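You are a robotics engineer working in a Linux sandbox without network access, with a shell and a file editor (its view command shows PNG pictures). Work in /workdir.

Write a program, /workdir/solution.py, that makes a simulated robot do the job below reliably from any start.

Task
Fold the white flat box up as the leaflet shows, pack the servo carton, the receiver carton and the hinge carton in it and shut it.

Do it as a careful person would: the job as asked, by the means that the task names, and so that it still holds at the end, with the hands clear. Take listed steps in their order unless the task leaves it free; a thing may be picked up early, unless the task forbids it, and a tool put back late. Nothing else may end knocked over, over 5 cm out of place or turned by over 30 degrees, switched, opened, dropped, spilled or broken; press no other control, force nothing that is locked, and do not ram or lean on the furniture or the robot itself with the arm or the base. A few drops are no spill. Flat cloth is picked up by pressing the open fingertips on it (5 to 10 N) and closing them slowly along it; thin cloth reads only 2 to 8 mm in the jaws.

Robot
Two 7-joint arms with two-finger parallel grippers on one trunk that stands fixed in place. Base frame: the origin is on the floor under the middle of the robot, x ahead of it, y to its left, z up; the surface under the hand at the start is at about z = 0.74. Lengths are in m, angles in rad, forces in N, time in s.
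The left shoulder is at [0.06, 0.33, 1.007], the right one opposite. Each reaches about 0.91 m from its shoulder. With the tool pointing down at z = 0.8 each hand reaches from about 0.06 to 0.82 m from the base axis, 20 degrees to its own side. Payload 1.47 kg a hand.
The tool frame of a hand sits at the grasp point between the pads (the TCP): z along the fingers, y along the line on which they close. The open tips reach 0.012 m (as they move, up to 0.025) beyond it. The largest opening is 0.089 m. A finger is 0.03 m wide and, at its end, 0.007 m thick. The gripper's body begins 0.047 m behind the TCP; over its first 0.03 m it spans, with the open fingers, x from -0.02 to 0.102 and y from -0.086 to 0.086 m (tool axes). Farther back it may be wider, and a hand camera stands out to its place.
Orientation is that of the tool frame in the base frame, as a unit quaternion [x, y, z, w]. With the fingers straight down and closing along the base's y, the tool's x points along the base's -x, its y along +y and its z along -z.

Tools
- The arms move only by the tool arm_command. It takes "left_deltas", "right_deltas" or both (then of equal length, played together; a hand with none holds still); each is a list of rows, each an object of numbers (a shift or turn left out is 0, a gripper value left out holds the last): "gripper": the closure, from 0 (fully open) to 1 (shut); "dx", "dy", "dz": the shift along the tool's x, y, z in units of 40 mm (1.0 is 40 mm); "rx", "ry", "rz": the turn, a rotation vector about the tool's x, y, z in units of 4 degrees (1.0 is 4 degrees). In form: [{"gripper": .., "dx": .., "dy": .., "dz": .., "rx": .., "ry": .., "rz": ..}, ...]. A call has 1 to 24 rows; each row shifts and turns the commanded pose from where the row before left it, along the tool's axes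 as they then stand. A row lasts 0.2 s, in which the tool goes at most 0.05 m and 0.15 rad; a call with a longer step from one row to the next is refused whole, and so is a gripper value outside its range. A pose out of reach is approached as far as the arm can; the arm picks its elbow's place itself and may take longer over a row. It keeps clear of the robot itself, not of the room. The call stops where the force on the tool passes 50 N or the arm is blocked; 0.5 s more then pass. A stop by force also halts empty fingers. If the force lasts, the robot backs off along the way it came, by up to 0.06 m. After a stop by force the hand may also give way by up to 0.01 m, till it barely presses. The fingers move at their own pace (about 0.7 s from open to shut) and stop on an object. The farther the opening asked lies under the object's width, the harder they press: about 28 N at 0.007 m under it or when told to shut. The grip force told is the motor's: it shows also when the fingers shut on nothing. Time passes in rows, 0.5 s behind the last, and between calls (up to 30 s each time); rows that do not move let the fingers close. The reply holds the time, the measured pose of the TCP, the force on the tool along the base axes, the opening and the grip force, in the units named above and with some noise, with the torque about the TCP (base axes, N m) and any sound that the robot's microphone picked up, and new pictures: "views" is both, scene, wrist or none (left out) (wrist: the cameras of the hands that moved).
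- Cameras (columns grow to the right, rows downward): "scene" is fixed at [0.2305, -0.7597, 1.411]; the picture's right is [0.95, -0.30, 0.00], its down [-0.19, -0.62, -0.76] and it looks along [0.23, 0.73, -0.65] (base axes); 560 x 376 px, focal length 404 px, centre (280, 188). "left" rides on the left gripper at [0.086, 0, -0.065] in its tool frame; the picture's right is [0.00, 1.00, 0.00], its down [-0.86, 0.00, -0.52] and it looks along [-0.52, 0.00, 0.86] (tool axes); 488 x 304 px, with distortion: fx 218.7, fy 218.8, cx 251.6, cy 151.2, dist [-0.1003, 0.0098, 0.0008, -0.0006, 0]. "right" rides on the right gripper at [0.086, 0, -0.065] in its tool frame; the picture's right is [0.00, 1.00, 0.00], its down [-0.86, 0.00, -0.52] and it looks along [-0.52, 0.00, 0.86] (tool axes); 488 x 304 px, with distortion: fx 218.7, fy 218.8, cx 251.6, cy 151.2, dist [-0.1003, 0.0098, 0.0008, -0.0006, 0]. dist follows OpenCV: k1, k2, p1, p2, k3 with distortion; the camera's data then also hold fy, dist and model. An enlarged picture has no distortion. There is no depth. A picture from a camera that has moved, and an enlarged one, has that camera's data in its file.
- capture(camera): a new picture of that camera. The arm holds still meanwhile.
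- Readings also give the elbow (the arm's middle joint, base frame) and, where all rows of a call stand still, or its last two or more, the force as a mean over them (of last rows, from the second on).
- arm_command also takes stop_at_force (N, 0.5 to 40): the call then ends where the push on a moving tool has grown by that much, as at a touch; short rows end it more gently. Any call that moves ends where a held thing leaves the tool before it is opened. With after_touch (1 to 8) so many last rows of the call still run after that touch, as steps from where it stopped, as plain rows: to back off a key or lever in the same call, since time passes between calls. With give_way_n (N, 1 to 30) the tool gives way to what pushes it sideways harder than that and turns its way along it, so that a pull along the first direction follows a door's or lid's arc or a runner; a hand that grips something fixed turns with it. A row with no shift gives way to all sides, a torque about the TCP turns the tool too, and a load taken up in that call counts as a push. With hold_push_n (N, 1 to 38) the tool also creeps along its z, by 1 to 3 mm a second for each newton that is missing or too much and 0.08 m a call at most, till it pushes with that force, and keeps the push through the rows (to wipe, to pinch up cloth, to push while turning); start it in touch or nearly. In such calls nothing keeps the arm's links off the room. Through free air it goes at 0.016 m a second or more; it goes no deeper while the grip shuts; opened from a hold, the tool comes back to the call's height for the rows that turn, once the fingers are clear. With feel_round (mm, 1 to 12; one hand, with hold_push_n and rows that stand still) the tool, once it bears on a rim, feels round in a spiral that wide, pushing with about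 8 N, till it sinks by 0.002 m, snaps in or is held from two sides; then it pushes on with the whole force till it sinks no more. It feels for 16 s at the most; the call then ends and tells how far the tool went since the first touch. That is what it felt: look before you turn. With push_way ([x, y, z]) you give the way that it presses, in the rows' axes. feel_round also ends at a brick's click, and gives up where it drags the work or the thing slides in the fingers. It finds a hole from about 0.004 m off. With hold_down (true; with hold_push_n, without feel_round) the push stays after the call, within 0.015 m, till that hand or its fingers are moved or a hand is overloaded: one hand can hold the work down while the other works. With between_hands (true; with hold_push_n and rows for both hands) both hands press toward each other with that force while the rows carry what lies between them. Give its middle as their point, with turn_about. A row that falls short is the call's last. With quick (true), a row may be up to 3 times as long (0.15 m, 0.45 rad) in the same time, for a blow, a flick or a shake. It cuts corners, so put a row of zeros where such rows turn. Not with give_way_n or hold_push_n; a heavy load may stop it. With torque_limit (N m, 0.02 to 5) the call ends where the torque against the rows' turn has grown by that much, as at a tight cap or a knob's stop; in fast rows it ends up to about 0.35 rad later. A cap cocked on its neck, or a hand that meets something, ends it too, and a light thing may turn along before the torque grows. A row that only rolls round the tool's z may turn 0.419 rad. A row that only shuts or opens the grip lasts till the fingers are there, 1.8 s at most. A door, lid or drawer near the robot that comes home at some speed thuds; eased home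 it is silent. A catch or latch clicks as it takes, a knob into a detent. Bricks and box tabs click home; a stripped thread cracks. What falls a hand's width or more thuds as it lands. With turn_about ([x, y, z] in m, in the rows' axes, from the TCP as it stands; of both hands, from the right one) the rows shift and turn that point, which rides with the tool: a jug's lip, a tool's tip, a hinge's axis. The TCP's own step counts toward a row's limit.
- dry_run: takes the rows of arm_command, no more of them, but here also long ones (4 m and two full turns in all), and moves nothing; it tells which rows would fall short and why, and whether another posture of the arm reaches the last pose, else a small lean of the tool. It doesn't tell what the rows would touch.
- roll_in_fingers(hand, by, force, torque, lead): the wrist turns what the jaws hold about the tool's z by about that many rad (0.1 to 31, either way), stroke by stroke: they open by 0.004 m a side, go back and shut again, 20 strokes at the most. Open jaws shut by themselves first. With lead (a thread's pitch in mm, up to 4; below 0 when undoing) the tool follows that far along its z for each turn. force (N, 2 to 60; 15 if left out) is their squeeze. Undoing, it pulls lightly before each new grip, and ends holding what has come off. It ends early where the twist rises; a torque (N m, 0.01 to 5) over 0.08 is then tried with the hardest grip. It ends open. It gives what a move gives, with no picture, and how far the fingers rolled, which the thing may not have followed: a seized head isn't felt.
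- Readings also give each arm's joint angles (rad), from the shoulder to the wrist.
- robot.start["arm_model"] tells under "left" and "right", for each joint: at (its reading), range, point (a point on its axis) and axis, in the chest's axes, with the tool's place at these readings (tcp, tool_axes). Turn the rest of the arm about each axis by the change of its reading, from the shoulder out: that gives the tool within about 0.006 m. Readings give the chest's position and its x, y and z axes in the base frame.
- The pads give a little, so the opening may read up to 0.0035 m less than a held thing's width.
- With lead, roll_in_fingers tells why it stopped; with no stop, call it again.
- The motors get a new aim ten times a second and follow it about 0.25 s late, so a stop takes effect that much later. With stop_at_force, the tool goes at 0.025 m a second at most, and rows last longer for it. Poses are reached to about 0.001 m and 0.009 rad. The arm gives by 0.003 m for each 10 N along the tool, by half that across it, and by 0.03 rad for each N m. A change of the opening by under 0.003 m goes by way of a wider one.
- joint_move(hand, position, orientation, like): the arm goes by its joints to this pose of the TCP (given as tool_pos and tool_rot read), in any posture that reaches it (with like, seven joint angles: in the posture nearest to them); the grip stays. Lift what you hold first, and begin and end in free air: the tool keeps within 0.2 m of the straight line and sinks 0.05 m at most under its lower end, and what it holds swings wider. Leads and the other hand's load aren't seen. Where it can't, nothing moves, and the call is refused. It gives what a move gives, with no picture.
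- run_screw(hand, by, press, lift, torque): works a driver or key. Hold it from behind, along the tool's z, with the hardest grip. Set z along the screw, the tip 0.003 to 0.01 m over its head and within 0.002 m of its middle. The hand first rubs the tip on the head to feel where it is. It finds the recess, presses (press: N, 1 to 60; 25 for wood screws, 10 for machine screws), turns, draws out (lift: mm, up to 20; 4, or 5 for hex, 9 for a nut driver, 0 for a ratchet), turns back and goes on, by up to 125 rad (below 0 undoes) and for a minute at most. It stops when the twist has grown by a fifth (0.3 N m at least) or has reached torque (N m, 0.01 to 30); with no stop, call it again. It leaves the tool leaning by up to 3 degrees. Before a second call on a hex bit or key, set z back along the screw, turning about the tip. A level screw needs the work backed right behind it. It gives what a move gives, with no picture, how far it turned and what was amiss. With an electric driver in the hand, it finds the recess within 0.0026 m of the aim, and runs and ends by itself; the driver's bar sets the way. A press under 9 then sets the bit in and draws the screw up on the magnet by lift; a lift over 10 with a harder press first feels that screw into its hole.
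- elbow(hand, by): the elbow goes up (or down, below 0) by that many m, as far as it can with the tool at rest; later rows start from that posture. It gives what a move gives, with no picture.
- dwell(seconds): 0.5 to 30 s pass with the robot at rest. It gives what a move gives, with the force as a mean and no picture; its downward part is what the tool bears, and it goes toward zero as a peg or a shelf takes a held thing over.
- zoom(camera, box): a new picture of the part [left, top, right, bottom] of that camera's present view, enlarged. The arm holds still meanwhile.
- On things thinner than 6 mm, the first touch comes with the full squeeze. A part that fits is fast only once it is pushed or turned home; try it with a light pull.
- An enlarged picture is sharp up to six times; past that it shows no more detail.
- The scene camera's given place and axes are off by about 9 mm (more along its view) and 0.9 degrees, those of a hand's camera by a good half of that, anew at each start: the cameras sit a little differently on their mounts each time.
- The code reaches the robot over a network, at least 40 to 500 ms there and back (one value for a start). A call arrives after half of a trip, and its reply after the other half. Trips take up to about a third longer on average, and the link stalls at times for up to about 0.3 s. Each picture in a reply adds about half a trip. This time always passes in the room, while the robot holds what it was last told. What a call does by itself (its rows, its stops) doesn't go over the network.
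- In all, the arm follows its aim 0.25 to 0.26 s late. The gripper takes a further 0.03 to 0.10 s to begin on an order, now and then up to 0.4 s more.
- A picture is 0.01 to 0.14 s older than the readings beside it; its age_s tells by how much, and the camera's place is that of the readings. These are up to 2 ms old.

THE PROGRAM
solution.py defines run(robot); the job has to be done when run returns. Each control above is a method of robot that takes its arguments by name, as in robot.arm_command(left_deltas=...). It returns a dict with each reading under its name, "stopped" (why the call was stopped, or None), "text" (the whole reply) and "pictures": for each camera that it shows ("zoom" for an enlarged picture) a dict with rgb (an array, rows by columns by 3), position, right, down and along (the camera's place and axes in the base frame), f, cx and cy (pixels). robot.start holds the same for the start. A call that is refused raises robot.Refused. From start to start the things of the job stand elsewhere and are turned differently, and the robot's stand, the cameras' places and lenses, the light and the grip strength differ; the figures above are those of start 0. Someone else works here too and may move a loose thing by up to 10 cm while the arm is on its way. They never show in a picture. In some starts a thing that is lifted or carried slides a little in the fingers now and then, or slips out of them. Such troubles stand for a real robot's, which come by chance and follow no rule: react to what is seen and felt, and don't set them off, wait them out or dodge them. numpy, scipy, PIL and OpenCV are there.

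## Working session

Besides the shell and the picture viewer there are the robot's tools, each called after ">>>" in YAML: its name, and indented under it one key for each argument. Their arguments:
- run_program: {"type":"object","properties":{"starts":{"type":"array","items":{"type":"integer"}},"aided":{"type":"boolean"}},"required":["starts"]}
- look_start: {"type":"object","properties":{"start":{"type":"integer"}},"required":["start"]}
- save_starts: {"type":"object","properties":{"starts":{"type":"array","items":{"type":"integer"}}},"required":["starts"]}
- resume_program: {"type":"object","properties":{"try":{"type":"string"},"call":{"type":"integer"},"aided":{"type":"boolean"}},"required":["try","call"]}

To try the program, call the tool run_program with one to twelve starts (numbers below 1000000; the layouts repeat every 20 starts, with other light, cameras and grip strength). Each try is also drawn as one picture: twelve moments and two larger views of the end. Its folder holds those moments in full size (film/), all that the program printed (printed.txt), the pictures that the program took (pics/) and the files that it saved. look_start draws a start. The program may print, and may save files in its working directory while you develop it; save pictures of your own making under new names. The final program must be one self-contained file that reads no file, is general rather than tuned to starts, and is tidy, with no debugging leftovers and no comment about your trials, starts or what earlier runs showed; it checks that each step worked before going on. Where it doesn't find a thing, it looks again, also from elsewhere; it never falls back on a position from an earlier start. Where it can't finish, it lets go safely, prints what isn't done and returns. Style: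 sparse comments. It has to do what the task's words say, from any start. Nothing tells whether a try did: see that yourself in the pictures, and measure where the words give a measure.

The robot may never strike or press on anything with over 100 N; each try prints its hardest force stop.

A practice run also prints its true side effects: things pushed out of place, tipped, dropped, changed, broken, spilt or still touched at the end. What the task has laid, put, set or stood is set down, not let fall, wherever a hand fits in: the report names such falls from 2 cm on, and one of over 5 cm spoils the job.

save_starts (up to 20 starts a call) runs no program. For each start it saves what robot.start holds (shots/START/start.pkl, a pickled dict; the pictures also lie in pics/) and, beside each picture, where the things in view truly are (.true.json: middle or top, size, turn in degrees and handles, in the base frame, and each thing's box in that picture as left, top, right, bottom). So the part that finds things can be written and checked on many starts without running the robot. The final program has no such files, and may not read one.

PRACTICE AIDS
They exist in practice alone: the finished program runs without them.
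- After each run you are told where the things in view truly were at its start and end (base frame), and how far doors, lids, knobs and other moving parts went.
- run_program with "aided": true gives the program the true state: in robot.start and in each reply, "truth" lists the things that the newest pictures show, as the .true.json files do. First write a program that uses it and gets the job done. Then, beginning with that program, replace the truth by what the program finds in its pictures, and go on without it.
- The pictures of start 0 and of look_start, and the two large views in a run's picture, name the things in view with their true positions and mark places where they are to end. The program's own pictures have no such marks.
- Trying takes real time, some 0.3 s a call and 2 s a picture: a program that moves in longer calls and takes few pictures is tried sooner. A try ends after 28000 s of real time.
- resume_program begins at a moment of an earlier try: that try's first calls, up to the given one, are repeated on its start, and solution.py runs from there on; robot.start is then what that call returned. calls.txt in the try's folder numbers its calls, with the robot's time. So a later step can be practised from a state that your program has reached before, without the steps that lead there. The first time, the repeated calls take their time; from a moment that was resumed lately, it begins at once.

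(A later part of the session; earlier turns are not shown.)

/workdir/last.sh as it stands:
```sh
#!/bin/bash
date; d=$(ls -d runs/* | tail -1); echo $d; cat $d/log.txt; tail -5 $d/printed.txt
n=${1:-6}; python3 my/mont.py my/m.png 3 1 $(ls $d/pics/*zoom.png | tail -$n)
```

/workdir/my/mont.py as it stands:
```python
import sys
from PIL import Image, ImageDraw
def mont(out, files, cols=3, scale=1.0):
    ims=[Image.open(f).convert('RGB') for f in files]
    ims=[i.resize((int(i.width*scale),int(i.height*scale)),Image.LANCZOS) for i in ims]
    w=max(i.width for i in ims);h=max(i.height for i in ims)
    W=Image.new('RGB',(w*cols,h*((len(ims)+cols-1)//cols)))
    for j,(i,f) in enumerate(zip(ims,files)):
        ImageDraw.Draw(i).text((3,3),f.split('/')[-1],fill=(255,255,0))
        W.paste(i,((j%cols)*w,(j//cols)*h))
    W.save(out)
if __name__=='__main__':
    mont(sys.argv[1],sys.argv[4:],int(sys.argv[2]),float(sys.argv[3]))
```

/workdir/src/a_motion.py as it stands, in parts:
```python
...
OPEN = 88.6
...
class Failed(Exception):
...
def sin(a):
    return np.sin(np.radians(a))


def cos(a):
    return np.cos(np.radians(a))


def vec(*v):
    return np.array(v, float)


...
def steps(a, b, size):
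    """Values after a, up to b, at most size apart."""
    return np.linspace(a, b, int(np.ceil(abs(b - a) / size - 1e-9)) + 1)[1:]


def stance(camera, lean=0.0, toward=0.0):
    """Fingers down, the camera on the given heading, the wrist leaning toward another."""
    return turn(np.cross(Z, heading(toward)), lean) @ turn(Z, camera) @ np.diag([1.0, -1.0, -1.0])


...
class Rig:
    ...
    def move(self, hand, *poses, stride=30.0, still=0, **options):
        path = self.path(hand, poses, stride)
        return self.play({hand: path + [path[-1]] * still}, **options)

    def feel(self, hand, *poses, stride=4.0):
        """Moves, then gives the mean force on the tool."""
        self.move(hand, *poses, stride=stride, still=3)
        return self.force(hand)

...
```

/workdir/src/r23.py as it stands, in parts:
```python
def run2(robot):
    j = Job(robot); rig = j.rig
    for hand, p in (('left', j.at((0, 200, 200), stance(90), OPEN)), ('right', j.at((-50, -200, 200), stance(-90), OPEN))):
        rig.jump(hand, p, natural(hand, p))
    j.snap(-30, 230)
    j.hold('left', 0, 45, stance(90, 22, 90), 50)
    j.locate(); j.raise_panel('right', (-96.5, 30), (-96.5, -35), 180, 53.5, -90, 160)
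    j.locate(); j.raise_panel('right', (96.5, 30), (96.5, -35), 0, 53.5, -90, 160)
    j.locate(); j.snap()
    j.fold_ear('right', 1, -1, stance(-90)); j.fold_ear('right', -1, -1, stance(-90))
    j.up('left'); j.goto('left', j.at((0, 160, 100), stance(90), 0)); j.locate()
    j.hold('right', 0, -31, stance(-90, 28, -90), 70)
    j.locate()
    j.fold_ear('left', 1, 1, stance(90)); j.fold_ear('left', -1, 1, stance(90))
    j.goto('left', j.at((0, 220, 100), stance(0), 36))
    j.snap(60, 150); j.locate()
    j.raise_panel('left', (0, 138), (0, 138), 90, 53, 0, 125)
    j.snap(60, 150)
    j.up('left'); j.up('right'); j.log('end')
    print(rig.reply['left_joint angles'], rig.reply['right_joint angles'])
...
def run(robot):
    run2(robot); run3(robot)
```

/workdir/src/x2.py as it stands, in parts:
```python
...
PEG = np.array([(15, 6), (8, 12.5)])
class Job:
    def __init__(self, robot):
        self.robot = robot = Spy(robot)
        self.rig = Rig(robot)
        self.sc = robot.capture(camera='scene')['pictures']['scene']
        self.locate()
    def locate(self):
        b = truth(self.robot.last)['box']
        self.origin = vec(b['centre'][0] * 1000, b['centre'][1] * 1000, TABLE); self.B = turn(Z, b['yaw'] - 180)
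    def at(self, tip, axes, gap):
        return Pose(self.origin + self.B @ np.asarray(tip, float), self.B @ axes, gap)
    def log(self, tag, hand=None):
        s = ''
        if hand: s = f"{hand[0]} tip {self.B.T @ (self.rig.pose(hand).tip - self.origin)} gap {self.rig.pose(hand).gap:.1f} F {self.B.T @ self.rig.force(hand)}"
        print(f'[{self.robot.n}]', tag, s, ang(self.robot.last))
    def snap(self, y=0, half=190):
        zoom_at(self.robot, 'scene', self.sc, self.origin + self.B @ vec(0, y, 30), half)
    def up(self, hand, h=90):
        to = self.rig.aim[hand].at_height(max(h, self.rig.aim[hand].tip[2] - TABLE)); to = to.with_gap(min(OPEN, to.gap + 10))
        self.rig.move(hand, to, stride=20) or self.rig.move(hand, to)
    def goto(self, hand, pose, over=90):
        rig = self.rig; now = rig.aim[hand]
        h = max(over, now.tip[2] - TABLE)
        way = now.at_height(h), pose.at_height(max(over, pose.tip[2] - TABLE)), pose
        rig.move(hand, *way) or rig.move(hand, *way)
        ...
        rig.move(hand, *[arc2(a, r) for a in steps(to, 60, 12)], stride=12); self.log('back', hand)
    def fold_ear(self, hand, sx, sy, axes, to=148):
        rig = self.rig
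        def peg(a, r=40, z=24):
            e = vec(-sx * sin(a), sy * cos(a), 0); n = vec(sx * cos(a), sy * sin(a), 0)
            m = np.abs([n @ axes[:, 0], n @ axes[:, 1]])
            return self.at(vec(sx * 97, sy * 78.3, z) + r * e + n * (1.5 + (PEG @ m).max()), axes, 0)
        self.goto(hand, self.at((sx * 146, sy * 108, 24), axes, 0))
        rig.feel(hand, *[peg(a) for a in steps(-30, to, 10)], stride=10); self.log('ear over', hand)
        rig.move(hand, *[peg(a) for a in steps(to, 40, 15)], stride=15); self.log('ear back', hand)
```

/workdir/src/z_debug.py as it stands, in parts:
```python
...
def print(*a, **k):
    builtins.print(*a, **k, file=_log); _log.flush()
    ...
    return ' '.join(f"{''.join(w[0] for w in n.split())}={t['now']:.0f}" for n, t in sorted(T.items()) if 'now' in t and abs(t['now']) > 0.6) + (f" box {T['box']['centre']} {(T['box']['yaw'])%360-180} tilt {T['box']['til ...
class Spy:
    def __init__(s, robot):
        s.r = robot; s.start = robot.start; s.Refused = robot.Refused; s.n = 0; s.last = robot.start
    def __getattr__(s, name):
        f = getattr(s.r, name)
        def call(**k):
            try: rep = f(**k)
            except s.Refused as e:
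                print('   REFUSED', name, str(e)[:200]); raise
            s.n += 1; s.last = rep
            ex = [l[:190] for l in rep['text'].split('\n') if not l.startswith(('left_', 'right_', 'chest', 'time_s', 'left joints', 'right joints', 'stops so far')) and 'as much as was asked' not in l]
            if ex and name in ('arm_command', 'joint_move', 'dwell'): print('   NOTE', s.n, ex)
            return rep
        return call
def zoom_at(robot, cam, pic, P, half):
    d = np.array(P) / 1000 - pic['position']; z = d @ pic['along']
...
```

View /workdir/runs/021_start3/film.png

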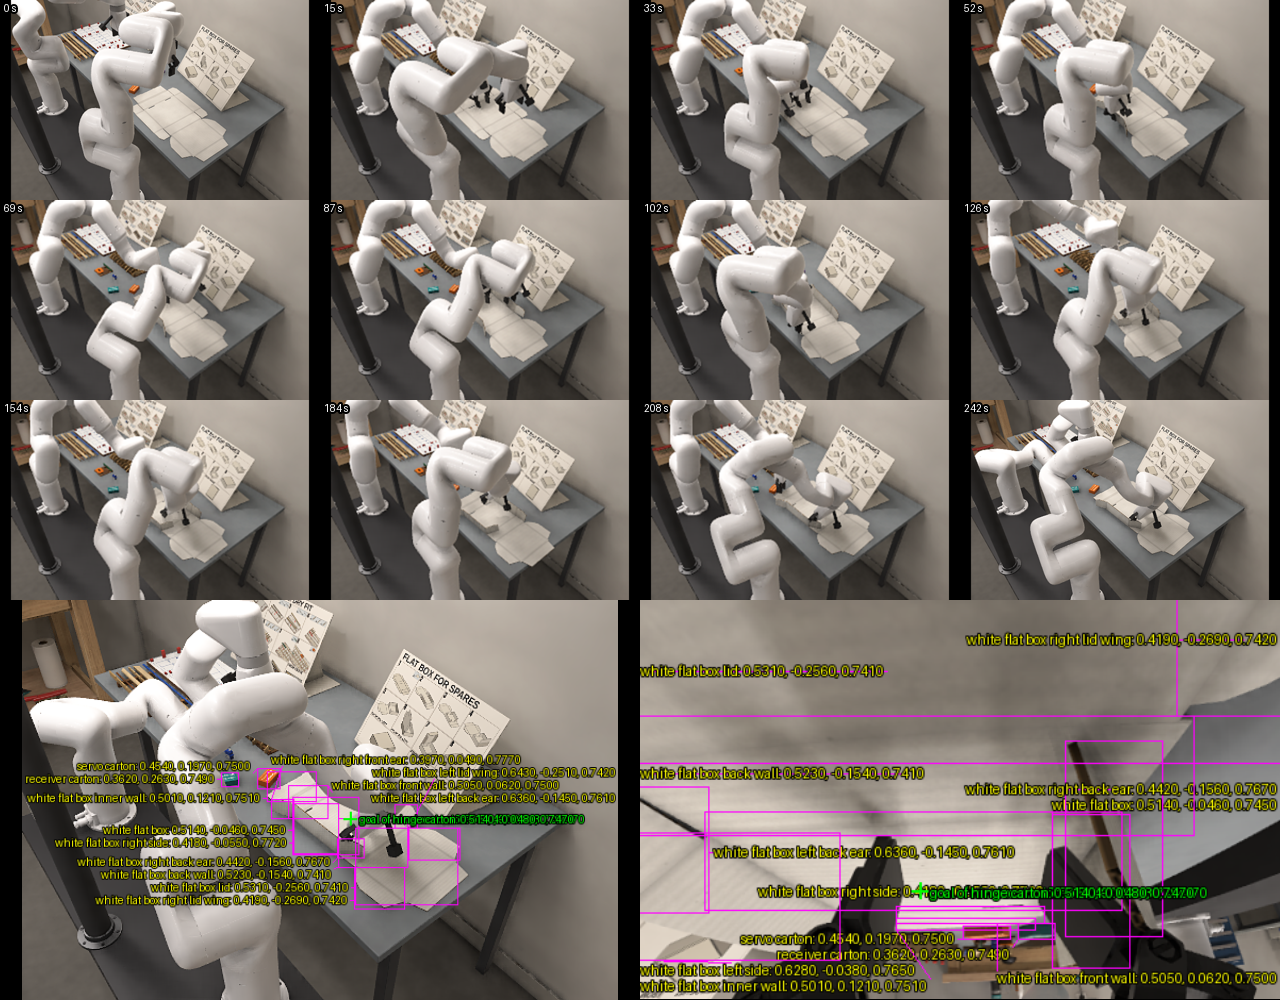

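```bash
cd /workdir
python3 - <<'EOF'
s=open('/workdir/src/x2.py').read()
a=s.index("    def fold_ear")
s=s[:a]+'''    def fold_ear(self, hand, sx, sy, camera, to=148):
        rig = self.rig
        def peg(a, r=42, z=10):
            axes = stance(camera, 12 * np.clip(1 - a / 90, 0, 1), 90 - 90 * sx)
            e = vec(-sx * sin(a), sy * cos(a), 0); n = vec(sx * cos(a), sy * sin(a), 0)
            m = np.abs([n @ axes[:, 0], n @ axes[:, 1]])
            return self.at(vec(sx * 97, sy * 78.3, z) + r * e + n * (1.5 + (PEG @ m).max()), axes, 0)
        self.goto(hand, self.at((sx * 150, sy * 108, 10), stance(camera, 12, 90 - 90 * sx), 0))
        rig.feel(hand, *[peg(a) for a in steps(-30, 40, 10)], stride=10); self.log('ear 40', hand)
        rig.feel(hand, *[peg(a) for a in steps(40, to, 10)], stride=10); self.log('ear over', hand)
        rig.move(hand, *[peg(a) for a in steps(to, 50, 15)], stride=15); self.log('ear back', hand)

'''
open('/workdir/src/x2.py','w').write(s)
for f in ('r2','r23'):
    r=open(f'/workdir/src/{f}.py').read().replace("-1, stance(-90))","-1, -90)").replace(" 1, stance(90))"," 1, 90)")
    open(f'/workdir/src/{f}.py','w').write(r)
d=open('/workdir/src/z_debug.py').read()
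d=d.replace("""print('   NOTE', s.n, ex)
""","""
                print('   NOTE', s.n, ex)
                if STRICT and any('limit' in l or 'out of reach' in l for l in ex): raise Failed(ex[0][:80])
""").replace("class Spy:","STRICT = True\nclass Spy:")
open('/workdir/src/z_debug.py','w').write(d)
s=open('/workdir/src/x2.py').read().replace("self.robot = robot = Spy(robot)","self.robot = robot = robot if isinstance(robot, Spy) else Spy(robot); robot.start = robot.last")
open('/workdir/src/x2.py','w').write(s)
r=open('/workdir/src/r23.py').read().replace("    run2(robot); run3","    robot = Spy(robot); run2(robot); run3")
open('/workdir/src/r23.py','w').write(r)
EOF
grep -n "fold_ear" src/r23.py; cat src/a_motion.py src/z_debug.py src/x2.py src/r23.py > solution.py; python3 -m py_compile solution.py
```

```text
10:    j.fold_ear('right', 1, -1, -90); j.fold_ear('right', -1, -1, -90)
14:    j.fold_ear('left', 1, 1, 90); j.fold_ear('left', -1, 1, 90)
```

>>> run_program:
  starts: [3]
  aided: true

```text
start 3: the program ran to its end; ended at 240 s after 94 calls; force stops 0; side effects: parcel is still touched; parcel inner is still touched; picture: runs/022_start3/film.png
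truly, at the start (base frame, m): white flat box middle [0.496, -0.049, 0.741], turned 178.0 degrees; servo carton middle [0.454, 0.197, 0.75], turned -156.0 degrees; white flat box inside top [0.496, -0.051, 0.743], turned 178.0 degrees; receiver carton middle [0.362, 0.263, 0.749], turned -24.0 degrees; hinge carton middle [0.672, 0.241, 0.749], turned -6.0 degrees; aileron servo middle [0.427, 0.355, 0.756], turned -82.0 degrees; wing rib middle [0.583, 0.332, 0.761], turned -90.0 degrees; wing rib middle [0.587, 0.304, 0.761], turned -90.0 degrees; wing rib middle [0.591, 0.36, 0.761], turned -90.0 degrees; wing rib middle [0.585, 0.388, 0.761], turned -90.0 degrees; wing rib middle [0.59, 0.416, 0.761], turned -90.0 degrees; white flat box right side middle [0.373, -0.045, 0.741], turned to 0.0 degrees (shut 90.0, open 0.0); root brace middle [0.447, 0.465, 0.752], turned -90.0 degrees; wing rib middle [0.582, 0.444, 0.761], turned -90.0 degrees; white flat box back wall middle [0.493, -0.158, 0.741], turned to -0.0 degrees (shut 90.0, open 0.0); servo mount middle [0.391, 0.465, 0.755], turned -90.0 degrees
truly, at the end (base frame, m): white flat box middle [0.5, -0.048, 0.741], turned 178.0 degrees; servo carton middle [0.454, 0.197, 0.75], turned -156.0 degrees; white flat box inside top [0.5, -0.05, 0.743], turned 178.0 degrees; receiver carton middle [0.362, 0.263, 0.749], turned -24.0 degrees; hinge carton middle [0.672, 0.241, 0.749], turned -6.0 degrees; white flat box inner wall middle [0.502, 0.022, 0.774], turned to 120.5 degrees (shut 90.0, open 0.0); white flat box wall top middle [0.503, 0.031, 0.797], turned to 44.7 degrees (shut 90.0, open 0.0); white flat box front wall middle [0.503, 0.033, 0.768], turned to 90.0 degrees (shut 90.0, open 0.0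); white flat box right front ear middle [0.434, 0.032, 0.769], turned to 89.6 degrees (shut 90.0, open 0.0); white flat box left front ear middle [0.571, 0.028, 0.769], turned to 89.6 degrees (shut 90.0, open 0.0); white flat box back wall middle [0.496, -0.157, 0.741], turned to 0.0 degrees (shut 90.0, open 0.0); white flat box right back ear middle [0.428, -0.13, 0.769], turned to 79.3 degrees (shut 90.0, open 0.0); white flat box left back ear middle [0.566, -0.136, 0.769], turned to 76.7 degrees (shut 90.0, open 0.0); white flat box right side middle [0.402, -0.045, 0.768], turned to 87.6 degrees (shut 90.0, open 0.0); white flat box left side middle [0.597, -0.052, 0.768], turned to 87.6 degrees (shut 90.0, open 0.0); white flat box lid middle [0.493, -0.26, 0.742], turned to -0.0 degrees (shut 90.0, open 0.0)
truly, parts that move: white flat box right side turns from 90 (shut) to 0 (open) degrees: 0 at the start, 0 to 153.5 on the way, 87.6 at the end; white flat box back wall turns from 90 (shut) to 0 (open) degrees: -0 at the start, -0 to 0.7 on the way, 0 at the end; white flat box inner wall turns from 90 (shut) to 0 (open) degrees: -0 at the start, -0 to 124.6 on the way, 120.5 at the end; white flat box wall top turns from 90 (shut) to 0 (open) degrees: -0 at the start, -0 to 52.1 on the way, 44.7 at the end; white flat box front wall turns from 90 (shut) to 0 (open) degrees: -0 at the start, -0.1 to 92.2 on the way, 90 at the end; white flat box left front ear turns from 90 (shut) to 0 (open) degrees: -0 at the start, -26.9 to 145.4 on the way, 89.6 at the end; white flat box right front ear turns from 90 (shut) to 0 (open) degrees: -0 at the start, -53.8 to 149.9 on the way, 89.6 at the end; white flat box lid turns from 90 (shut) to 0 (open) degrees: 0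 at the start, -0.2 to 0 on the way, -0 at the end
```

```bash
cd /workdir && ./last.sh 3 | grep -v -E "down|pushed|lifted|released| 75 " | sed 's/box \[.*//'
```

```text
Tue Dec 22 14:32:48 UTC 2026
runs/022_start3
[7] hold l tip [ 0.5 45.7  8.2] gap 53.0 F [-3.1  1.  25.4]  
[16] over r tip [-38.2 -34.3  27. ] gap 42.1 F [-9.6 -3.9 16.8] rbe=-33 rfe=-33 rs=149 
[18] back r tip [-98.8 -35.3  40.5] gap 40.6 F [ 0.2  0.2 -0.2] rbe=-26 rfe=-26 rs=88 
[27] over r tip [ 43.1 -34.8  28.7] gap 41.4 F [ 5.4 -2.2 11.8] lbe=-18 lfe=-18 ls=143 rbe=-26 rfe=-26 rs=88 
[29] back r tip [ 99.6 -34.5  39.9] gap 40.3 F [-0.2  0.7 -0.1] lbe=-10 lfe=-10 ls=84 rbe=-26 rfe=-26 rs=88 
[32] ear 40 r tip [  82.6 -120.5    9.1] gap 0.1 F [ 0.8 -1.1  0.4] lbe=37 lfe=-10 ls=92 rfe=-26 rs=88 
[33] ear over r tip [ 60.3 -51.2   9.2] gap 0.1 F [-0.3 -0.1  0.1] lbe=146 lfe=-10 ls=78 rfe=-26 rs=88 
[34] ear back r tip [  75.1 -118.     9.3] gap 0.1 F [-0.4 -0.3 -0.4] lbe=77 lfe=-10 ls=76 rfe=-26 rs=88 
[36] ear 40 r tip [ -82.4 -121.7    9.2] gap 0.1 F [-0.9 -0.2 -0.4] lfe=-10 ls=76 rbe=38 rfe=-26 rs=92 
[37] ear over r tip [-60.8 -51.4  10.4] gap 0.1 F [ 0.9 -0.9  2.4] lbe=77 lfe=-10 ls=76 rbe=152 rfe=-26 rs=94 
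[38] ear back r tip [ -76.1 -119.1    8.6] gap 0.1 F [-0.2 -0.  -0.3] lfe=-10 ls=76 rbe=80 rfe=-26 rs=88 
[43] hold r tip [  0.4 -31.6   9.3] gap 73.9 F [-2.7 -1.5 26.7] lbe=77 lfe=-10 ls=76 rbe=79 rfe=-26 rs=88 
[45] ear 40 l tip [ 83.3 121.6   9.5] gap 0.0 F [0.5 0.7 0.3] lbe=77 lfe=37 ls=92 rbe=79 rfe=-26 rs=88 
[46] ear over l tip [60.8 51.2  9.7] gap 0.0 F [-0.3  0.4  0.4] lbe=77 lfe=145 ls=80 rbe=79 rfe=-26 rs=88 
[47] ear back l tip [ 75.4 118.1   9.8] gap 0.0 F [ 0.2  0.2 -0.4] lbe=77 lfe=77 ls=76 rbe=79 rfe=-26 rs=88 
[49] ear 40 l tip [-82.1 120.9  10.3] gap 0.0 F [-0.7  1.1 -0.4] lbe=77 lfe=77 ls=76 rbe=79 rfe=38 rs=91 
[50] ear over l tip [-60.5  51.8  11. ] gap 0.0 F [ 0.4 -0.1  2.2] lbe=77 lfe=77 ls=76 rbe=79 rfe=150 rs=91 
[51] ear back l tip [-75.9 119.5  10.4] gap 0.0 F [-0.4  0.4 -0.1] lbe=77 lfe=77 ls=76 rbe=79 rfe=80 rs=85 
[61] over l tip [ 1.1 99.7 39.3] gap 40.8 F [0.8 4.1 0.7] fw=9 iw=109 lbe=77 lfe=77 ls=76 rbe=79 rfe=80 rs=85 wt=13 
[63] back l tip [  0.  141.2  40. ] gap 40.0 F [ 0.8 -0.1  0.9] fw=1 iw=64 lbe=77 lfe=77 ls=76 rbe=79 rfe=80 rs=85 wt=2 
[66] end  fw=1 iw=62 lbe=77 lfe=77 ls=76 rbe=79 rfe=80 rs=85 wt=1 
[0.014, 0.244, 0.443, 2.142, 0.038, 0.723, 0.38] [-0.4, 0.25, 0.803, 2.304, 0.557, 0.524, 1.511]
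[71] hold r tip [ -0.1 -29.8   9. ] gap 74.3 F [-3.2 -0.6 27.1] fw=1 iw=62 lbe=77 lfe=77 ls=76 rbe=79 rfe=80 rs=85 wt=1 
[74] grip l tip [ -0.6 147.8  25.9] gap 2.8 F [-2.4 -1.1  0.5] fw=1 iw=71 lbe=77 lfe=77 ls=76 rbe=79 rfe=80 rs=85 wt=2 
[75] carried l tip [ -0.1 107.6  78.1] gap 2.9 F [-1.7  0.  -5.8] bw=1 fw=59 iw=41 lbe=77 lfe=80 ls=76 rbe=79 rfe=84 rs=83 
[76] eased l tip [ -0.2 129.2  59.2] gap 2.6 F [-1.7 -2.7 -2.4] fw=34 iw=60 lbe=77 lfe=77 ls=76 rbe=79 rfe=80 rs=83 
[77] open l tip [ -0.2 131.3  57. ] gap 88.6 F [-0.1 -0.  -0.1] fw=28 iw=60 lbe=77 lfe=77 ls=76 rbe=79 rfe=80 rs=83 
[78] behind l tip [ -0.3 119.8  40.3] gap 88.6 F [ 0.  -0.3 -0.1] fw=28 iw=60 lbe=77 lfe=77 ls=76 rbe=79 rfe=80 rs=83 
[79] 60 l tip [ 0.2 76.2 75.3] gap 88.6 F [-0.9  2.  -1.8] fw=60 iw=60 lbe=77 lfe=80 ls=76 rbe=79 rfe=83 rs=81 
[80] 87 l tip [ 0.5 58.4 85.9] gap 88.6 F [-1.2  2.4 -1.6] fw=84 iw=60 lbe=77 lfe=88 ls=76 rbe=79 rfe=88 rs=81 
[82] closed in l tip [ 0.1 72.5 67.7] gap 44.6 F [0.4 2.  1.2] fw=84 iw=60 lbe=77 lfe=88 ls=76 rbe=79 rfe=88 rs=81 wt=1 
[83] lean 20 l tip [-0.7 64.2 60.4] gap 44.6 F [-1.6  0.8  2.9] fw=88 iw=80 lbe=77 lfe=92 ls=76 rbe=79 rfe=89 rs=81 wt=4 
[84] lean 0 l tip [ 0.1 58.  59.9] gap 45.8 F [-3.8 -2.  13.6] fw=92 iw=86 lbe=77 lfe=100 ls=78 rbe=79 rfe=103 rs=81 wt=4 
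[85] roll 30 l tip [ 0.3 58.7 55.5] gap 44.9 F [-7.7  1.7 24.3] fw=92 iw=90 lbe=77 lfe=100 ls=80 rbe=79 rfe=102 rs=81 wt=5 
[86] roll 45 l tip [ 0.8 60.8 52.5] gap 40.8 F [-10.7   2.5  32.8] fw=92 iw=98 lbe=77 lfe=98 ls=81 rbe=79 rfe=99 rs=82 wt=4 
   NOTE 87 ['stopped in row 5 (left hand): the held thing left the tool; the commanded pose is now the measured one']
[87] roll 60 l tip [ 1.9 68.2 33. ] gap 30.6 F [-6.8 -1.3 26.1] fw=90 iw=120 lbe=77 lfe=90 ls=84 rbe=79 rfe=90 rs=85 wt=16 
[89] 22 l tip [ 3.2 71.4 27.8] gap 23.9 F [-5.7  4.2 18.9] fw=90 iw=124 lbe=77 lfe=90 ls=86 rbe=79 rfe=90 rs=86 wt=26 
[90] 14 l tip [ 3.3 74.2 23.8] gap 18.8 F [ 1.  -1.6  7.2] fw=90 iw=125 lbe=77 lfe=90 ls=87 rbe=79 rfe=90 rs=87 wt=37 
[91] squeeze l tip [ 3.1 78.1 21.4] gap 11.2 F [ 1.5 -0.6  5.3] fw=90 iw=124 lbe=77 lfe=90 ls=87 rbe=79 rfe=90 rs=87 wt=52 
[92] 20 l tip [ 0.3 77.2 19.3] gap 20.4 F [ 1.2 -2.2  1.7] fw=90 iw=120 lbe=77 lfe=90 ls=88 rbe=79 rfe=90 rs=88 wt=45 
```

```bash
cd /workdir
cat > src/r5.py <<'EOF'
def run(robot):
    j = Job(robot); rig = j.rig; H = 'left'
    j.snap(60, 150); j.locate()
    rig.feel(H, j.at((0, 78.6, 34), stance(0), 20)); j.log('up', H)
    rig.feel(H, j.at((0, 78.6, 34), stance(0), 0)); j.log('squeeze', H)
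    for z in (28, 22, 16, 12, 8):
        F = rig.feel(H, j.at((-(34 - z) * .35, 78.6 + (34 - z) * .2, z), stance(0), 0)); j.log(f'z {z}', H)
        if F[2] > 38: break
    rig.feel(H, j.at((0, 78.6, 20), stance(0), 20)); j.log('20', H)
    rig.feel(H, j.at((0, 78.6, 20), stance(0), 40)); j.log('40', H)
EOF
cat src/a_motion.py src/z_debug.py src/x2.py src/r5.py > solution.py
```

```text
(no output)
```

>>> resume_program:
  try: "022_start3"
  call: 92
  aided: true

```text
start 3: the program ran to its end; ended at 257 s after 11 calls; force stops 0; side effects: parcel is still touched; parcel inner is still touched; picture: runs/023_start3/film.png
truly, at the start (base frame, m): white flat box middle [0.496, -0.049, 0.741], turned 178.0 degrees; servo carton middle [0.454, 0.197, 0.75], turned -156.0 degrees; white flat box inside top [0.496, -0.051, 0.743], turned 178.0 degrees; receiver carton middle [0.362, 0.263, 0.749], turned -24.0 degrees; hinge carton middle [0.672, 0.241, 0.749], turned -6.0 degrees; aileron servo middle [0.427, 0.355, 0.756], turned -82.0 degrees; wing rib middle [0.583, 0.332, 0.761], turned -90.0 degrees; wing rib middle [0.587, 0.304, 0.761], turned -90.0 degrees; wing rib middle [0.591, 0.36, 0.761], turned -90.0 degrees; wing rib middle [0.585, 0.388, 0.761], turned -90.0 degrees; wing rib middle [0.59, 0.416, 0.761], turned -90.0 degrees; white flat box right side middle [0.373, -0.045, 0.741], turned to 0.0 degrees (shut 90.0, open 0.0); root brace middle [0.447, 0.465, 0.752], turned -90.0 degrees; wing rib middle [0.582, 0.444, 0.761], turned -90.0 degrees; white flat box back wall middle [0.493, -0.158, 0.741], turned to -0.0 degrees (shut 90.0, open 0.0); servo mount middle [0.391, 0.465, 0.755], turned -90.0 degrees
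truly, at the end (base frame, m): white flat box middle [0.502, -0.043, 0.741], turned 178.0 degrees; servo carton middle [0.454, 0.197, 0.75], turned -156.0 degrees; white flat box inside top [0.502, -0.045, 0.743], turned 178.0 degrees; receiver carton middle [0.362, 0.263, 0.749], turned -24.0 degrees; hinge carton middle [0.672, 0.241, 0.749], turned -6.0 degrees; white flat box inner wall middle [0.505, 0.022, 0.777], turned to 104.6 degrees (shut 90.0, open 0.0); white flat box wall top middle [0.505, 0.037, 0.797], turned to 46.5 degrees (shut 90.0, open 0.0); white flat box front wall middle [0.505, 0.039, 0.768], turned to 88.2 degrees (shut 90.0, open 0.0); white flat box right front ear middle [0.437, 0.038, 0.769], turned to 89.4 degrees (shut 90.0, open 0.0); white flat box back wall middle [0.498, -0.151, 0.741], turned to 0.0 degrees (shut 90.0, open 0.0); white flat box left front ear middle [0.574, 0.032, 0.769], turned to 89.4 degrees (shut 90.0, open 0.0); white flat box right back ear middle [0.43, -0.124, 0.769], turned to 79.2 degrees (shut 90.0, open 0.0); white flat box left back ear middle [0.568, -0.131, 0.769], turned to 76.6 degrees (shut 90.0, open 0.0); white flat box right side middle [0.405, -0.039, 0.768], turned to 87.9 degrees (shut 90.0, open 0.0); white flat box left side middle [0.6, -0.047, 0.768], turned to 87.8 degrees (shut 90.0, open 0.0); white flat box lid middle [0.494, -0.254, 0.741], turned to -0.0 degrees (shut 90.0, open 0.0)
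truly, parts that move: white flat box right side turns from 90 (shut) to 0 (open) degrees: 0 at the start, 0 to 153.5 on the way, 87.9 at the end; white flat box back wall turns from 90 (shut) to 0 (open) degrees: -0 at the start, -0 to 0.7 on the way, 0 at the end; white flat box inner wall turns from 90 (shut) to 0 (open) degrees: -0 at the start, -0 to 124.6 on the way, 104.6 at the end; white flat box wall top turns from 90 (shut) to 0 (open) degrees: -0 at the start, -0 to 60.4 on the way, 46.5 at the end; white flat box front wall turns from 90 (shut) to 0 (open) degrees: -0 at the start, -0.1 to 92.2 on the way, 88.2 at the end; white flat box left front ear turns from 90 (shut) to 0 (open) degrees: -0 at the start, -26.9 to 145.4 on the way, 89.4 at the end; white flat box right front ear turns from 90 (shut) to 0 (open) degrees: -0 at the start, -53.8 to 149.9 on the way, 89.4 at the end; white flat box lid turns from 90 (shut) to 0 (open) degrees: 0 at the start, -0.2 to 0 on the way, -0 at the end
```

```bash
cd /workdir && ./last.sh 1 | sed 's/box \[.*//'
```

```text
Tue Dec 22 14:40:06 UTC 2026
runs/023_start3
[3] up l tip [-1.7 78.3 32.6] gap 20.8 F [-0.5 -3.9 -0.4] fw=89 iw=116 lbe=77 lfe=90 ls=88 rbe=79 rfe=90 rs=88 wt=40 
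[4] squeeze l tip [ 0.6 80.1 32.2] gap 9.7 F [-1.   0.9  0.5] fw=91 iw=124 lbe=77 lfe=90 ls=88 rbe=79 rfe=90 rs=88 wt=53 
[5] z 28 l tip [ 0.6 80.2 32. ] gap 9.4 F [1.5 1.5 7.9] fw=90 iw=121 lbe=77 lfe=90 ls=88 rbe=79 rfe=90 rs=88 wt=58 
[6] z 22 l tip [ 0.6 80.1 32. ] gap 9.4 F [ 1.5  3.3 16.7] fw=90 iw=120 lbe=77 lfe=90 ls=88 rbe=79 rfe=90 rs=88 wt=59 
[7] z 16 l tip [ 0.6 80.  31.8] gap 9.4 F [-0.8  4.4 26.2] fw=90 iw=120 lbe=77 lfe=90 ls=88 rbe=79 rfe=90 rs=88 wt=60 
[8] z 12 l tip [ 0.6 80.2 31.6] gap 9.4 F [-0.6  3.7 30.1] fw=90 iw=120 lbe=77 lfe=90 ls=88 rbe=79 rfe=90 rs=88 wt=60 
[9] z 8 l tip [ 0.6 80.1 31.3] gap 9.4 F [-2.3  4.8 36.4] fw=90 iw=119 lbe=77 lfe=90 ls=88 rbe=79 rfe=90 rs=88 wt=60 
[10] 20 l tip [-0.8 78.9 19.3] gap 20.4 F [-0.7 -2.1 -0.4] fw=89 iw=115 lbe=77 lfe=90 ls=88 rbe=79 rfe=90 rs=88 wt=49 
[11] 40 l tip [ 0.2 79.3 19.7] gap 40.6 F [ 0.5 -0.6  1.3] fw=88 iw=105 lbe=77 lfe=89 ls=88 rbe=79 rfe=89 rs=88 wt=47 
```

```bash
cd /workdir && cat > src/r5.py <<'EOF'
def run(robot):
    j = Job(robot); rig = j.rig; H = 'left'
    j.snap(60, 150); j.locate()
    A = stance(0, 45, 180)
    rig.feel(H, j.at((20, 78.6, 30), stance(0), 16), j.at((40, 78.6, 32), A, 16), stride=8); j.log('lean', H)
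    rig.feel(H, j.at((40, 78.6, 28), A, 8.5)); j.log('close', H)
    for z in (24, 20, 16, 12, 8, 4, 0):
        F = rig.feel(H, j.at((40, 78.6, z), A, 8.5)); j.log(f'z {z}', H)
        if F[2] > 33: break
    j.snap(70, 120)
    rig.feel(H, j.at((40, 78.6, 30), A, 20)); j.log('20', H)
    rig.feel(H, j.at((40, 78.6, 30), A, 50)); j.log('50', H)
    j.up(H); j.up('right'); j.log('end')
EOF
cat src/a_motion.py src/z_debug.py src/x2.py src/r5.py > solution.py
```

```text
(no output)
```

>>> resume_program:
  try: "022_start3"
  call: 92
  aided: true

```text
start 3: the program ran to its end; ended at 265 s after 16 calls; force stops 0; side effects: none; picture: runs/024_start3/film.png
truly, at the start (base frame, m): white flat box middle [0.496, -0.049, 0.741], turned 178.0 degrees; servo carton middle [0.454, 0.197, 0.75], turned -156.0 degrees; white flat box inside top [0.496, -0.051, 0.743], turned 178.0 degrees; receiver carton middle [0.362, 0.263, 0.749], turned -24.0 degrees; hinge carton middle [0.672, 0.241, 0.749], turned -6.0 degrees; aileron servo middle [0.427, 0.355, 0.756], turned -82.0 degrees; wing rib middle [0.583, 0.332, 0.761], turned -90.0 degrees; wing rib middle [0.587, 0.304, 0.761], turned -90.0 degrees; wing rib middle [0.591, 0.36, 0.761], turned -90.0 degrees; wing rib middle [0.585, 0.388, 0.761], turned -90.0 degrees; wing rib middle [0.59, 0.416, 0.761], turned -90.0 degrees; white flat box right side middle [0.373, -0.045, 0.741], turned to 0.0 degrees (shut 90.0, open 0.0); root brace middle [0.447, 0.465, 0.752], turned -90.0 degrees; wing rib middle [0.582, 0.444, 0.761], turned -90.0 degrees; white flat box back wall middle [0.493, -0.158, 0.741], turned to -0.0 degrees (shut 90.0, open 0.0); servo mount middle [0.391,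 0.465, 0.755], turned -90.0 degrees
truly, at the end (base frame, m): white flat box middle [0.517, -0.044, 0.741], turned 173.0 degrees; servo carton middle [0.454, 0.197, 0.75], turned -156.0 degrees; white flat box inside top [0.516, -0.046, 0.743], turned 173.0 degrees; receiver carton middle [0.362, 0.263, 0.749], turned -24.0 degrees; white flat box wall top middle [0.526, 0.034, 0.795], turned to 82.0 degrees (shut 90.0, open 0.0); white flat box inner wall middle [0.525, 0.03, 0.769], turned to 97.1 degrees (shut 90.0, open 0.0); white flat box front wall middle [0.526, 0.037, 0.768], turned to 89.5 degrees (shut 90.0, open 0.0); white flat box right back ear middle [0.439, -0.119, 0.769], turned to 79.2 degrees (shut 90.0, open 0.0); white flat box left front ear middle [0.593, 0.026, 0.769], turned to 89.6 degrees (shut 90.0, open 0.0); white flat box right front ear middle [0.459, 0.042, 0.769], turned to 89.6 degrees (shut 90.0, open 0.0); white flat box left back ear middle [0.574, -0.137, 0.769], turned to 76.6 degrees (shut 90.0, open 0.0); white flat box right side middle [0.42, -0.032, 0.768], turned to 88.9 degrees (shut 90.0, open 0.0); white flat box back wall middle [0.503, -0.152, 0.741], turned to 0.0 degrees (shut 90.0, open 0.0); white flat box left side middle [0.613, -0.056, 0.768], turned to 88.9 degrees (shut 90.0, open 0.0); white flat box lid middle [0.491, -0.254, 0.741], turned to -0.0 degrees (shut 90.0, open 0.0); white flat box right lid wing middle [0.379, -0.244, 0.742], turned to 0.0 degrees (shut 90.0, open 0.0)
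truly, parts that move: white flat box right side turns from 90 (shut) to 0 (open) degrees: 0 at the start, 0 to 88.9 on the way, 88.9 at the end; white flat box back wall turns from 90 (shut) to 0 (open) degrees: -0 at the start, -0 to -0 on the way, 0 at the end; white flat box inner wall turns from 90 (shut) to 0 (open) degrees: 120.5 at the start, 97.1 to 122.7 on the way, 97.1 at the end; white flat box wall top turns from 90 (shut) to 0 (open) degrees: 44.7 at the start, 44 to 82 on the way, 82 at the end; white flat box front wall turns from 90 (shut) to 0 (open) degrees: 90 at the start, 89.5 to 90.5 on the way, 89.5 at the end; white flat box left front ear turns from 90 (shut) to 0 (open) degrees: 89.6 at the start, 89.6 to 90 on the way, 89.6 at the end; white flat box right back ear turns from 90 (shut) to 0 (open) degrees: 79.3 at the start, 79.2 to 79.3 on the way, 79.2 at the end; white flat box left back ear turns from 90 (shut) to 0 (open) degrees: 76.7 at the start, 76.6 to 76.7 on the way, 76.6 at the end
```

```bash
cd /workdir && ./last.sh 1 | sed 's/box \[.*//'
```

```text
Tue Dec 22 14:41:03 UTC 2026
runs/024_start3
[3] lean l tip [39.  79.9 34.2] gap 17.6 F [-2.5  2.2  5.2] fw=90 iw=123 lbe=77 lfe=90 ls=88 rbe=79 rs=88 wt=44 
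[4] close l tip [39.8 81.5 32.1] gap 12.9 F [-3.3  5.  10.4] fw=90 iw=122 lbe=77 lfe=90 ls=88 rbe=79 rs=88 wt=53 
[5] z 24 l tip [40.3 81.7 31.3] gap 12.9 F [-4.5  6.4 14.8] fw=90 iw=121 lbe=77 lfe=90 ls=88 rbe=79 rs=88 wt=55 
[6] z 20 l tip [41.1 81.6 28. ] gap 12.9 F [-3.9  6.3 15.2] fw=90 iw=121 lbe=77 lfe=90 ls=88 rbe=79 rs=88 wt=56 
[7] z 16 l tip [42.2 81.5 23.9] gap 12.9 F [-2.5  6.6 14.8] fw=90 iw=120 lbe=77 lfe=90 ls=88 rbe=79 rs=88 wt=58 
[8] z 12 l tip [42.6 81.6 21.1] gap 12.6 F [-2.6  5.9 18.1] fw=90 iw=120 lbe=77 lfe=90 ls=88 rbe=79 rs=88 wt=60 
[9] z 8 l tip [42.6 81.6 20.3] gap 12.6 F [-4.7  7.  25. ] fw=90 iw=119 lbe=77 lfe=90 ls=88 rbe=79 rs=88 wt=61 
[10] z 4 l tip [42.6 81.4 19.5] gap 13.4 F [-6.6  8.2 31.6] fw=90 iw=116 lbe=77 lfe=90 ls=88 rbe=79 rs=88 wt=64 
[11] z 0 l tip [42.5 81.4 17.5] gap 13.3 F [-8.6  8.7 37. ] fw=90 iw=102 lbe=77 lfe=90 ls=89 rbe=79 rs=89 wt=78 
[13] 20 l tip [40.  79.5 29.8] gap 19.8 F [ 0.1 -0.2  0.1] fw=90 iw=97 lbe=77 lfe=90 ls=89 rbe=79 rs=89 wt=82 
[14] 50 l tip [40.5 79.6 30. ] gap 49.9 F [-0.1  0.2  0.1] fw=90 iw=97 lbe=77 lfe=90 ls=89 rbe=79 rs=89 wt=82 
[16] end  fw=90 iw=97 lbe=77 lfe=90 ls=89 rbe=79 rs=89 wt=82 
```

```bash
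cd /workdir
sed 's/.*box \[/[/' runs/024_start3/log.txt | tr '\n' ' '; cat runs/024_start3/calls.txt | tail -8
cat > src/r6.py <<'EOF'
def run(robot):
    j = Job(robot); rig = j.rig; H = 'left'
    j.snap(60, 150); j.locate()
    j.goto('right', j.at((-50, -200, 200), stance(-90), OPEN))
    A = stance(90)
    j.goto(H, j.at((0, 78.5, 62), A, 0))
    for z in (54, 50, 46, 42, 39):
        F = rig.feel(H, j.at((0, 78.5, z), A, 0)); j.log(f'z {z}', H); print([k for k in rig.reply if not k.startswith(('left', 'right', 'chest'))], rig.reply.get('sound'))
        if F[2] > 36: break
    j.up(H); j.log('end')
    j.goto(H, j.at((0, -10, 70), stance(-90), OPEN)); j.robot.zoom(camera='left', box=[100, 50, 400, 240])
EOF
cat src/a_motion.py src/z_debug.py src/x2.py src/r6.py > solution.py
```

```text
[0.517, -0.044, 0.741] -7.0 tilt 0 [0.517, -0.044, 0.741] -7.0 tilt 0 [0.517, -0.044, 0.741] -7.0 tilt 0 [0.517, -0.044, 0.741] -7.0 tilt 0 [0.517, -0.044, 0.741] -7.0 tilt 0 [0.517, -0.044, 0.741] -7.0 tilt 0 [0.517, -0.044, 0.741] -7.0 tilt 0 [0.518, -0.044, 0.741] -7.0 tilt 0 [0.518, -0.044, 0.741] -7.0 tilt 0 [0.517, -0.044, 0.741] -7.0 tilt 0 [0.517, -0.044, 0.741] -7.0 tilt 0 [0.517, -0.044, 0.741] -7.0 tilt 0 101 253.1 s arm_command
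102 254.8 s arm_command
103 256.4 s arm_command
104 256.8 s zoom
105 259.9 s arm_command
106 261.5 s arm_command
107 263.2 s arm_command
108 265.0 s arm_command
```

>>> resume_program:
  try: "024_start3"
  call: 108
  aided: true

```text
start 3: the program ran to its end; ended at 291 s after 13 calls; force stops 0; side effects: none; picture: runs/025_start3/film.png
truly, at the start (base frame, m): white flat box middle [0.496, -0.049, 0.741], turned 178.0 degrees; servo carton middle [0.454, 0.197, 0.75], turned -156.0 degrees; white flat box inside top [0.496, -0.051, 0.743], turned 178.0 degrees; receiver carton middle [0.362, 0.263, 0.749], turned -24.0 degrees; hinge carton middle [0.672, 0.241, 0.749], turned -6.0 degrees; aileron servo middle [0.427, 0.355, 0.756], turned -82.0 degrees; wing rib middle [0.583, 0.332, 0.761], turned -90.0 degrees; wing rib middle [0.587, 0.304, 0.761], turned -90.0 degrees; wing rib middle [0.591, 0.36, 0.761], turned -90.0 degrees; wing rib middle [0.585, 0.388, 0.761], turned -90.0 degrees; wing rib middle [0.59, 0.416, 0.761], turned -90.0 degrees; white flat box right side middle [0.373, -0.045, 0.741], turned to 0.0 degrees (shut 90.0, open 0.0); root brace middle [0.447, 0.465, 0.752], turned -90.0 degrees; wing rib middle [0.582, 0.444, 0.761], turned -90.0 degrees; white flat box back wall middle [0.493, -0.158, 0.741], turned to -0.0 degrees (shut 90.0, open 0.0); servo mount middle [0.391, 0.465, 0.755], turned -90.0 degrees
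truly, at the end (base frame, m): white flat box middle [0.516, -0.043, 0.742], turned 173.0 degrees; servo carton middle [0.454, 0.197, 0.75], turned -156.0 degrees; white flat box inside top [0.516, -0.045, 0.743], turned 173.0 degrees; receiver carton middle [0.362, 0.263, 0.749], turned -24.0 degrees; hinge carton middle [0.672, 0.241, 0.749], turned -6.0 degrees; white flat box wall top middle [0.525, 0.035, 0.795], turned to 83.6 degrees (shut 90.0, open 0.0); white flat box inner wall middle [0.524, 0.031, 0.769], turned to 95.5 degrees (shut 90.0, open 0.0); white flat box front wall middle [0.525, 0.038, 0.768], turned to 89.5 degrees (shut 90.0, open 0.0); white flat box left side middle [0.612, -0.054, 0.768], turned to 89.0 degrees (shut 90.0, open 0.0); white flat box right side middle [0.419, -0.032, 0.768], turned to 89.0 degrees (shut 90.0, open 0.0); white flat box left back ear middle [0.574, -0.135, 0.769], turned to 76.6 degrees (shut 90.0, open 0.0); white flat box right back ear middle [0.438, -0.118, 0.769], turned to 79.2 degrees (shut 90.0, open 0.0); white flat box left front ear middle [0.592, 0.027, 0.769], turned to 89.6 degrees (shut 90.0, open 0.0); white flat box right front ear middle [0.458, 0.043, 0.769], turned to 89.6 degrees (shut 90.0, open 0.0); white flat box back wall middle [0.503, -0.15, 0.742], turned to -0.0 degrees (shut 90.0, open 0.0); white flat box lid middle [0.491, -0.253, 0.741], turned to 0.0 degrees (shut 90.0, open 0.0)
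truly, parts that move: white flat box right side turns from 90 (shut) to 0 (open) degrees: 0 at the start, 0 to 89 on the way, 89 at the end; white flat box back wall turns from 90 (shut) to 0 (open) degrees: -0 at the start, -0 to -0 on the way, -0 at the end; white flat box inner wall turns from 90 (shut) to 0 (open) degrees: 120.5 at the start, 95.4 to 122.7 on the way, 95.5 at the end; white flat box wall top turns from 90 (shut) to 0 (open) degrees: 44.7 at the start, 44 to 84 on the way, 83.6 at the end; white flat box front wall turns from 90 (shut) to 0 (open) degrees: 90 at the start, 89.5 to 90.5 on the way, 89.5 at the end; white flat box left front ear turns from 90 (shut) to 0 (open) degrees: 89.6 at the start, 89.6 to 90.1 on the way, 89.6 at the end; white flat box right back ear turns from 90 (shut) to 0 (open) degrees: 79.3 at the start, 79.2 to 79.3 on the way, 79.2 at the end; white flat box left back ear turns from 90 (shut) to 0 (open) degrees: 76.7 at the start, 76.6 to 76.7 on the way, 76.6 at the end
```

```bash
cd /workdir && ./last.sh 2
```

```text
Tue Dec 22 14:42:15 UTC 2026
runs/025_start3
[5] z 54 l tip [ 0.  79.  56.9] gap 0.0 F [-0.8  0.8  2.7] fw=90 iw=97 lbe=77 lfe=90 ls=89 rbe=79 rs=89 wt=82 box [0.517, -0.044, 0.741] -7.0 tilt 0
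['stopped', 'text', 'time_s', 'truth', 'pictures'] None
[6] z 50 l tip [ 0.9 78.1 56.4] gap 0.0 F [-3.2  0.6  9.6] fw=90 iw=97 lbe=77 lfe=90 ls=89 rbe=79 rs=89 wt=82 box [0.517, -0.044, 0.741] -7.0 tilt 0
['stopped', 'text', 'time_s', 'truth', 'pictures'] None
[7] z 46 l tip [ 1.7 76.9 56.5] gap 0.0 F [-4.8  0.4 14.2] fw=90 iw=97 lbe=77 lfe=90 ls=89 rbe=79 rs=89 wt=82 box [0.518, -0.045, 0.741] -7.0 tilt 0
['stopped', 'text', 'time_s', 'truth', 'pictures'] None
[8] z 42 l tip [ 1.8 76.7 56.3] gap 0.0 F [-6.3  1.1 20.5] fw=90 iw=97 lbe=77 lfe=90 ls=89 rbe=79 rs=89 wt=82 box [0.518, -0.045, 0.741] -7.0 tilt 0
['stopped', 'text', 'time_s', 'truth', 'pictures'] None
[9] z 39 l tip [ 1.9 76.6 56.1] gap 0.0 F [-9.2  2.6 25.5] fw=90 iw=95 lbe=77 lfe=90 ls=89 rbe=79 rs=89 wt=84 box [0.518, -0.045, 0.741] -7.0 tilt 0
['stopped', 'text', 'time_s', 'truth', 'pictures'] None
[10] end  fw=90 iw=96 lbe=77 lfe=90 ls=89 rbe=79 rs=89 wt=84 box [0.516, -0.043, 0.742] -7.0 tilt 0
```

View /workdir/my/m.png

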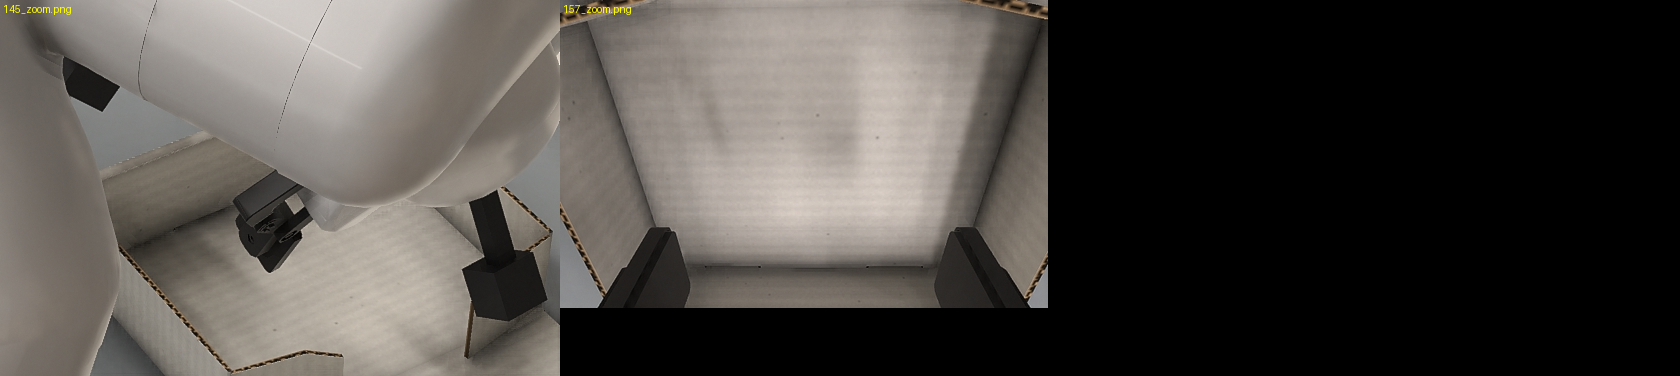

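```bash
cd /workdir && cat > src/r6.py <<'EOF'
def run(robot):
    j = Job(robot); rig = j.rig; H = 'left'
    j.snap(60, 150); j.locate()
    j.goto('right', j.at((-50, -200, 200), stance(-90), OPEN))
    A = stance(90)
    j.goto(H, j.at((0, 78.5, 62), A, 0))
    for z in (46, 39, 35, 32, 29, 27):
        F = rig.feel(H, j.at((-(56 - z) * .3, 78.5 + (56 - z) * .1, z), A, 0)); j.log(f'z {z}', H)
        if F[2] > 41: break
    print(rig.reply['text'])
    j.up(H); j.log('end')
    for t in rig.reply['truth']:
        if 'wall' in t['name'] or t['name'].endswith(('box', 'inside')): print(t)
EOF
cat src/a_motion.py src/z_debug.py src/x2.py src/r6.py > solution.py
```

```text
(no output)
```

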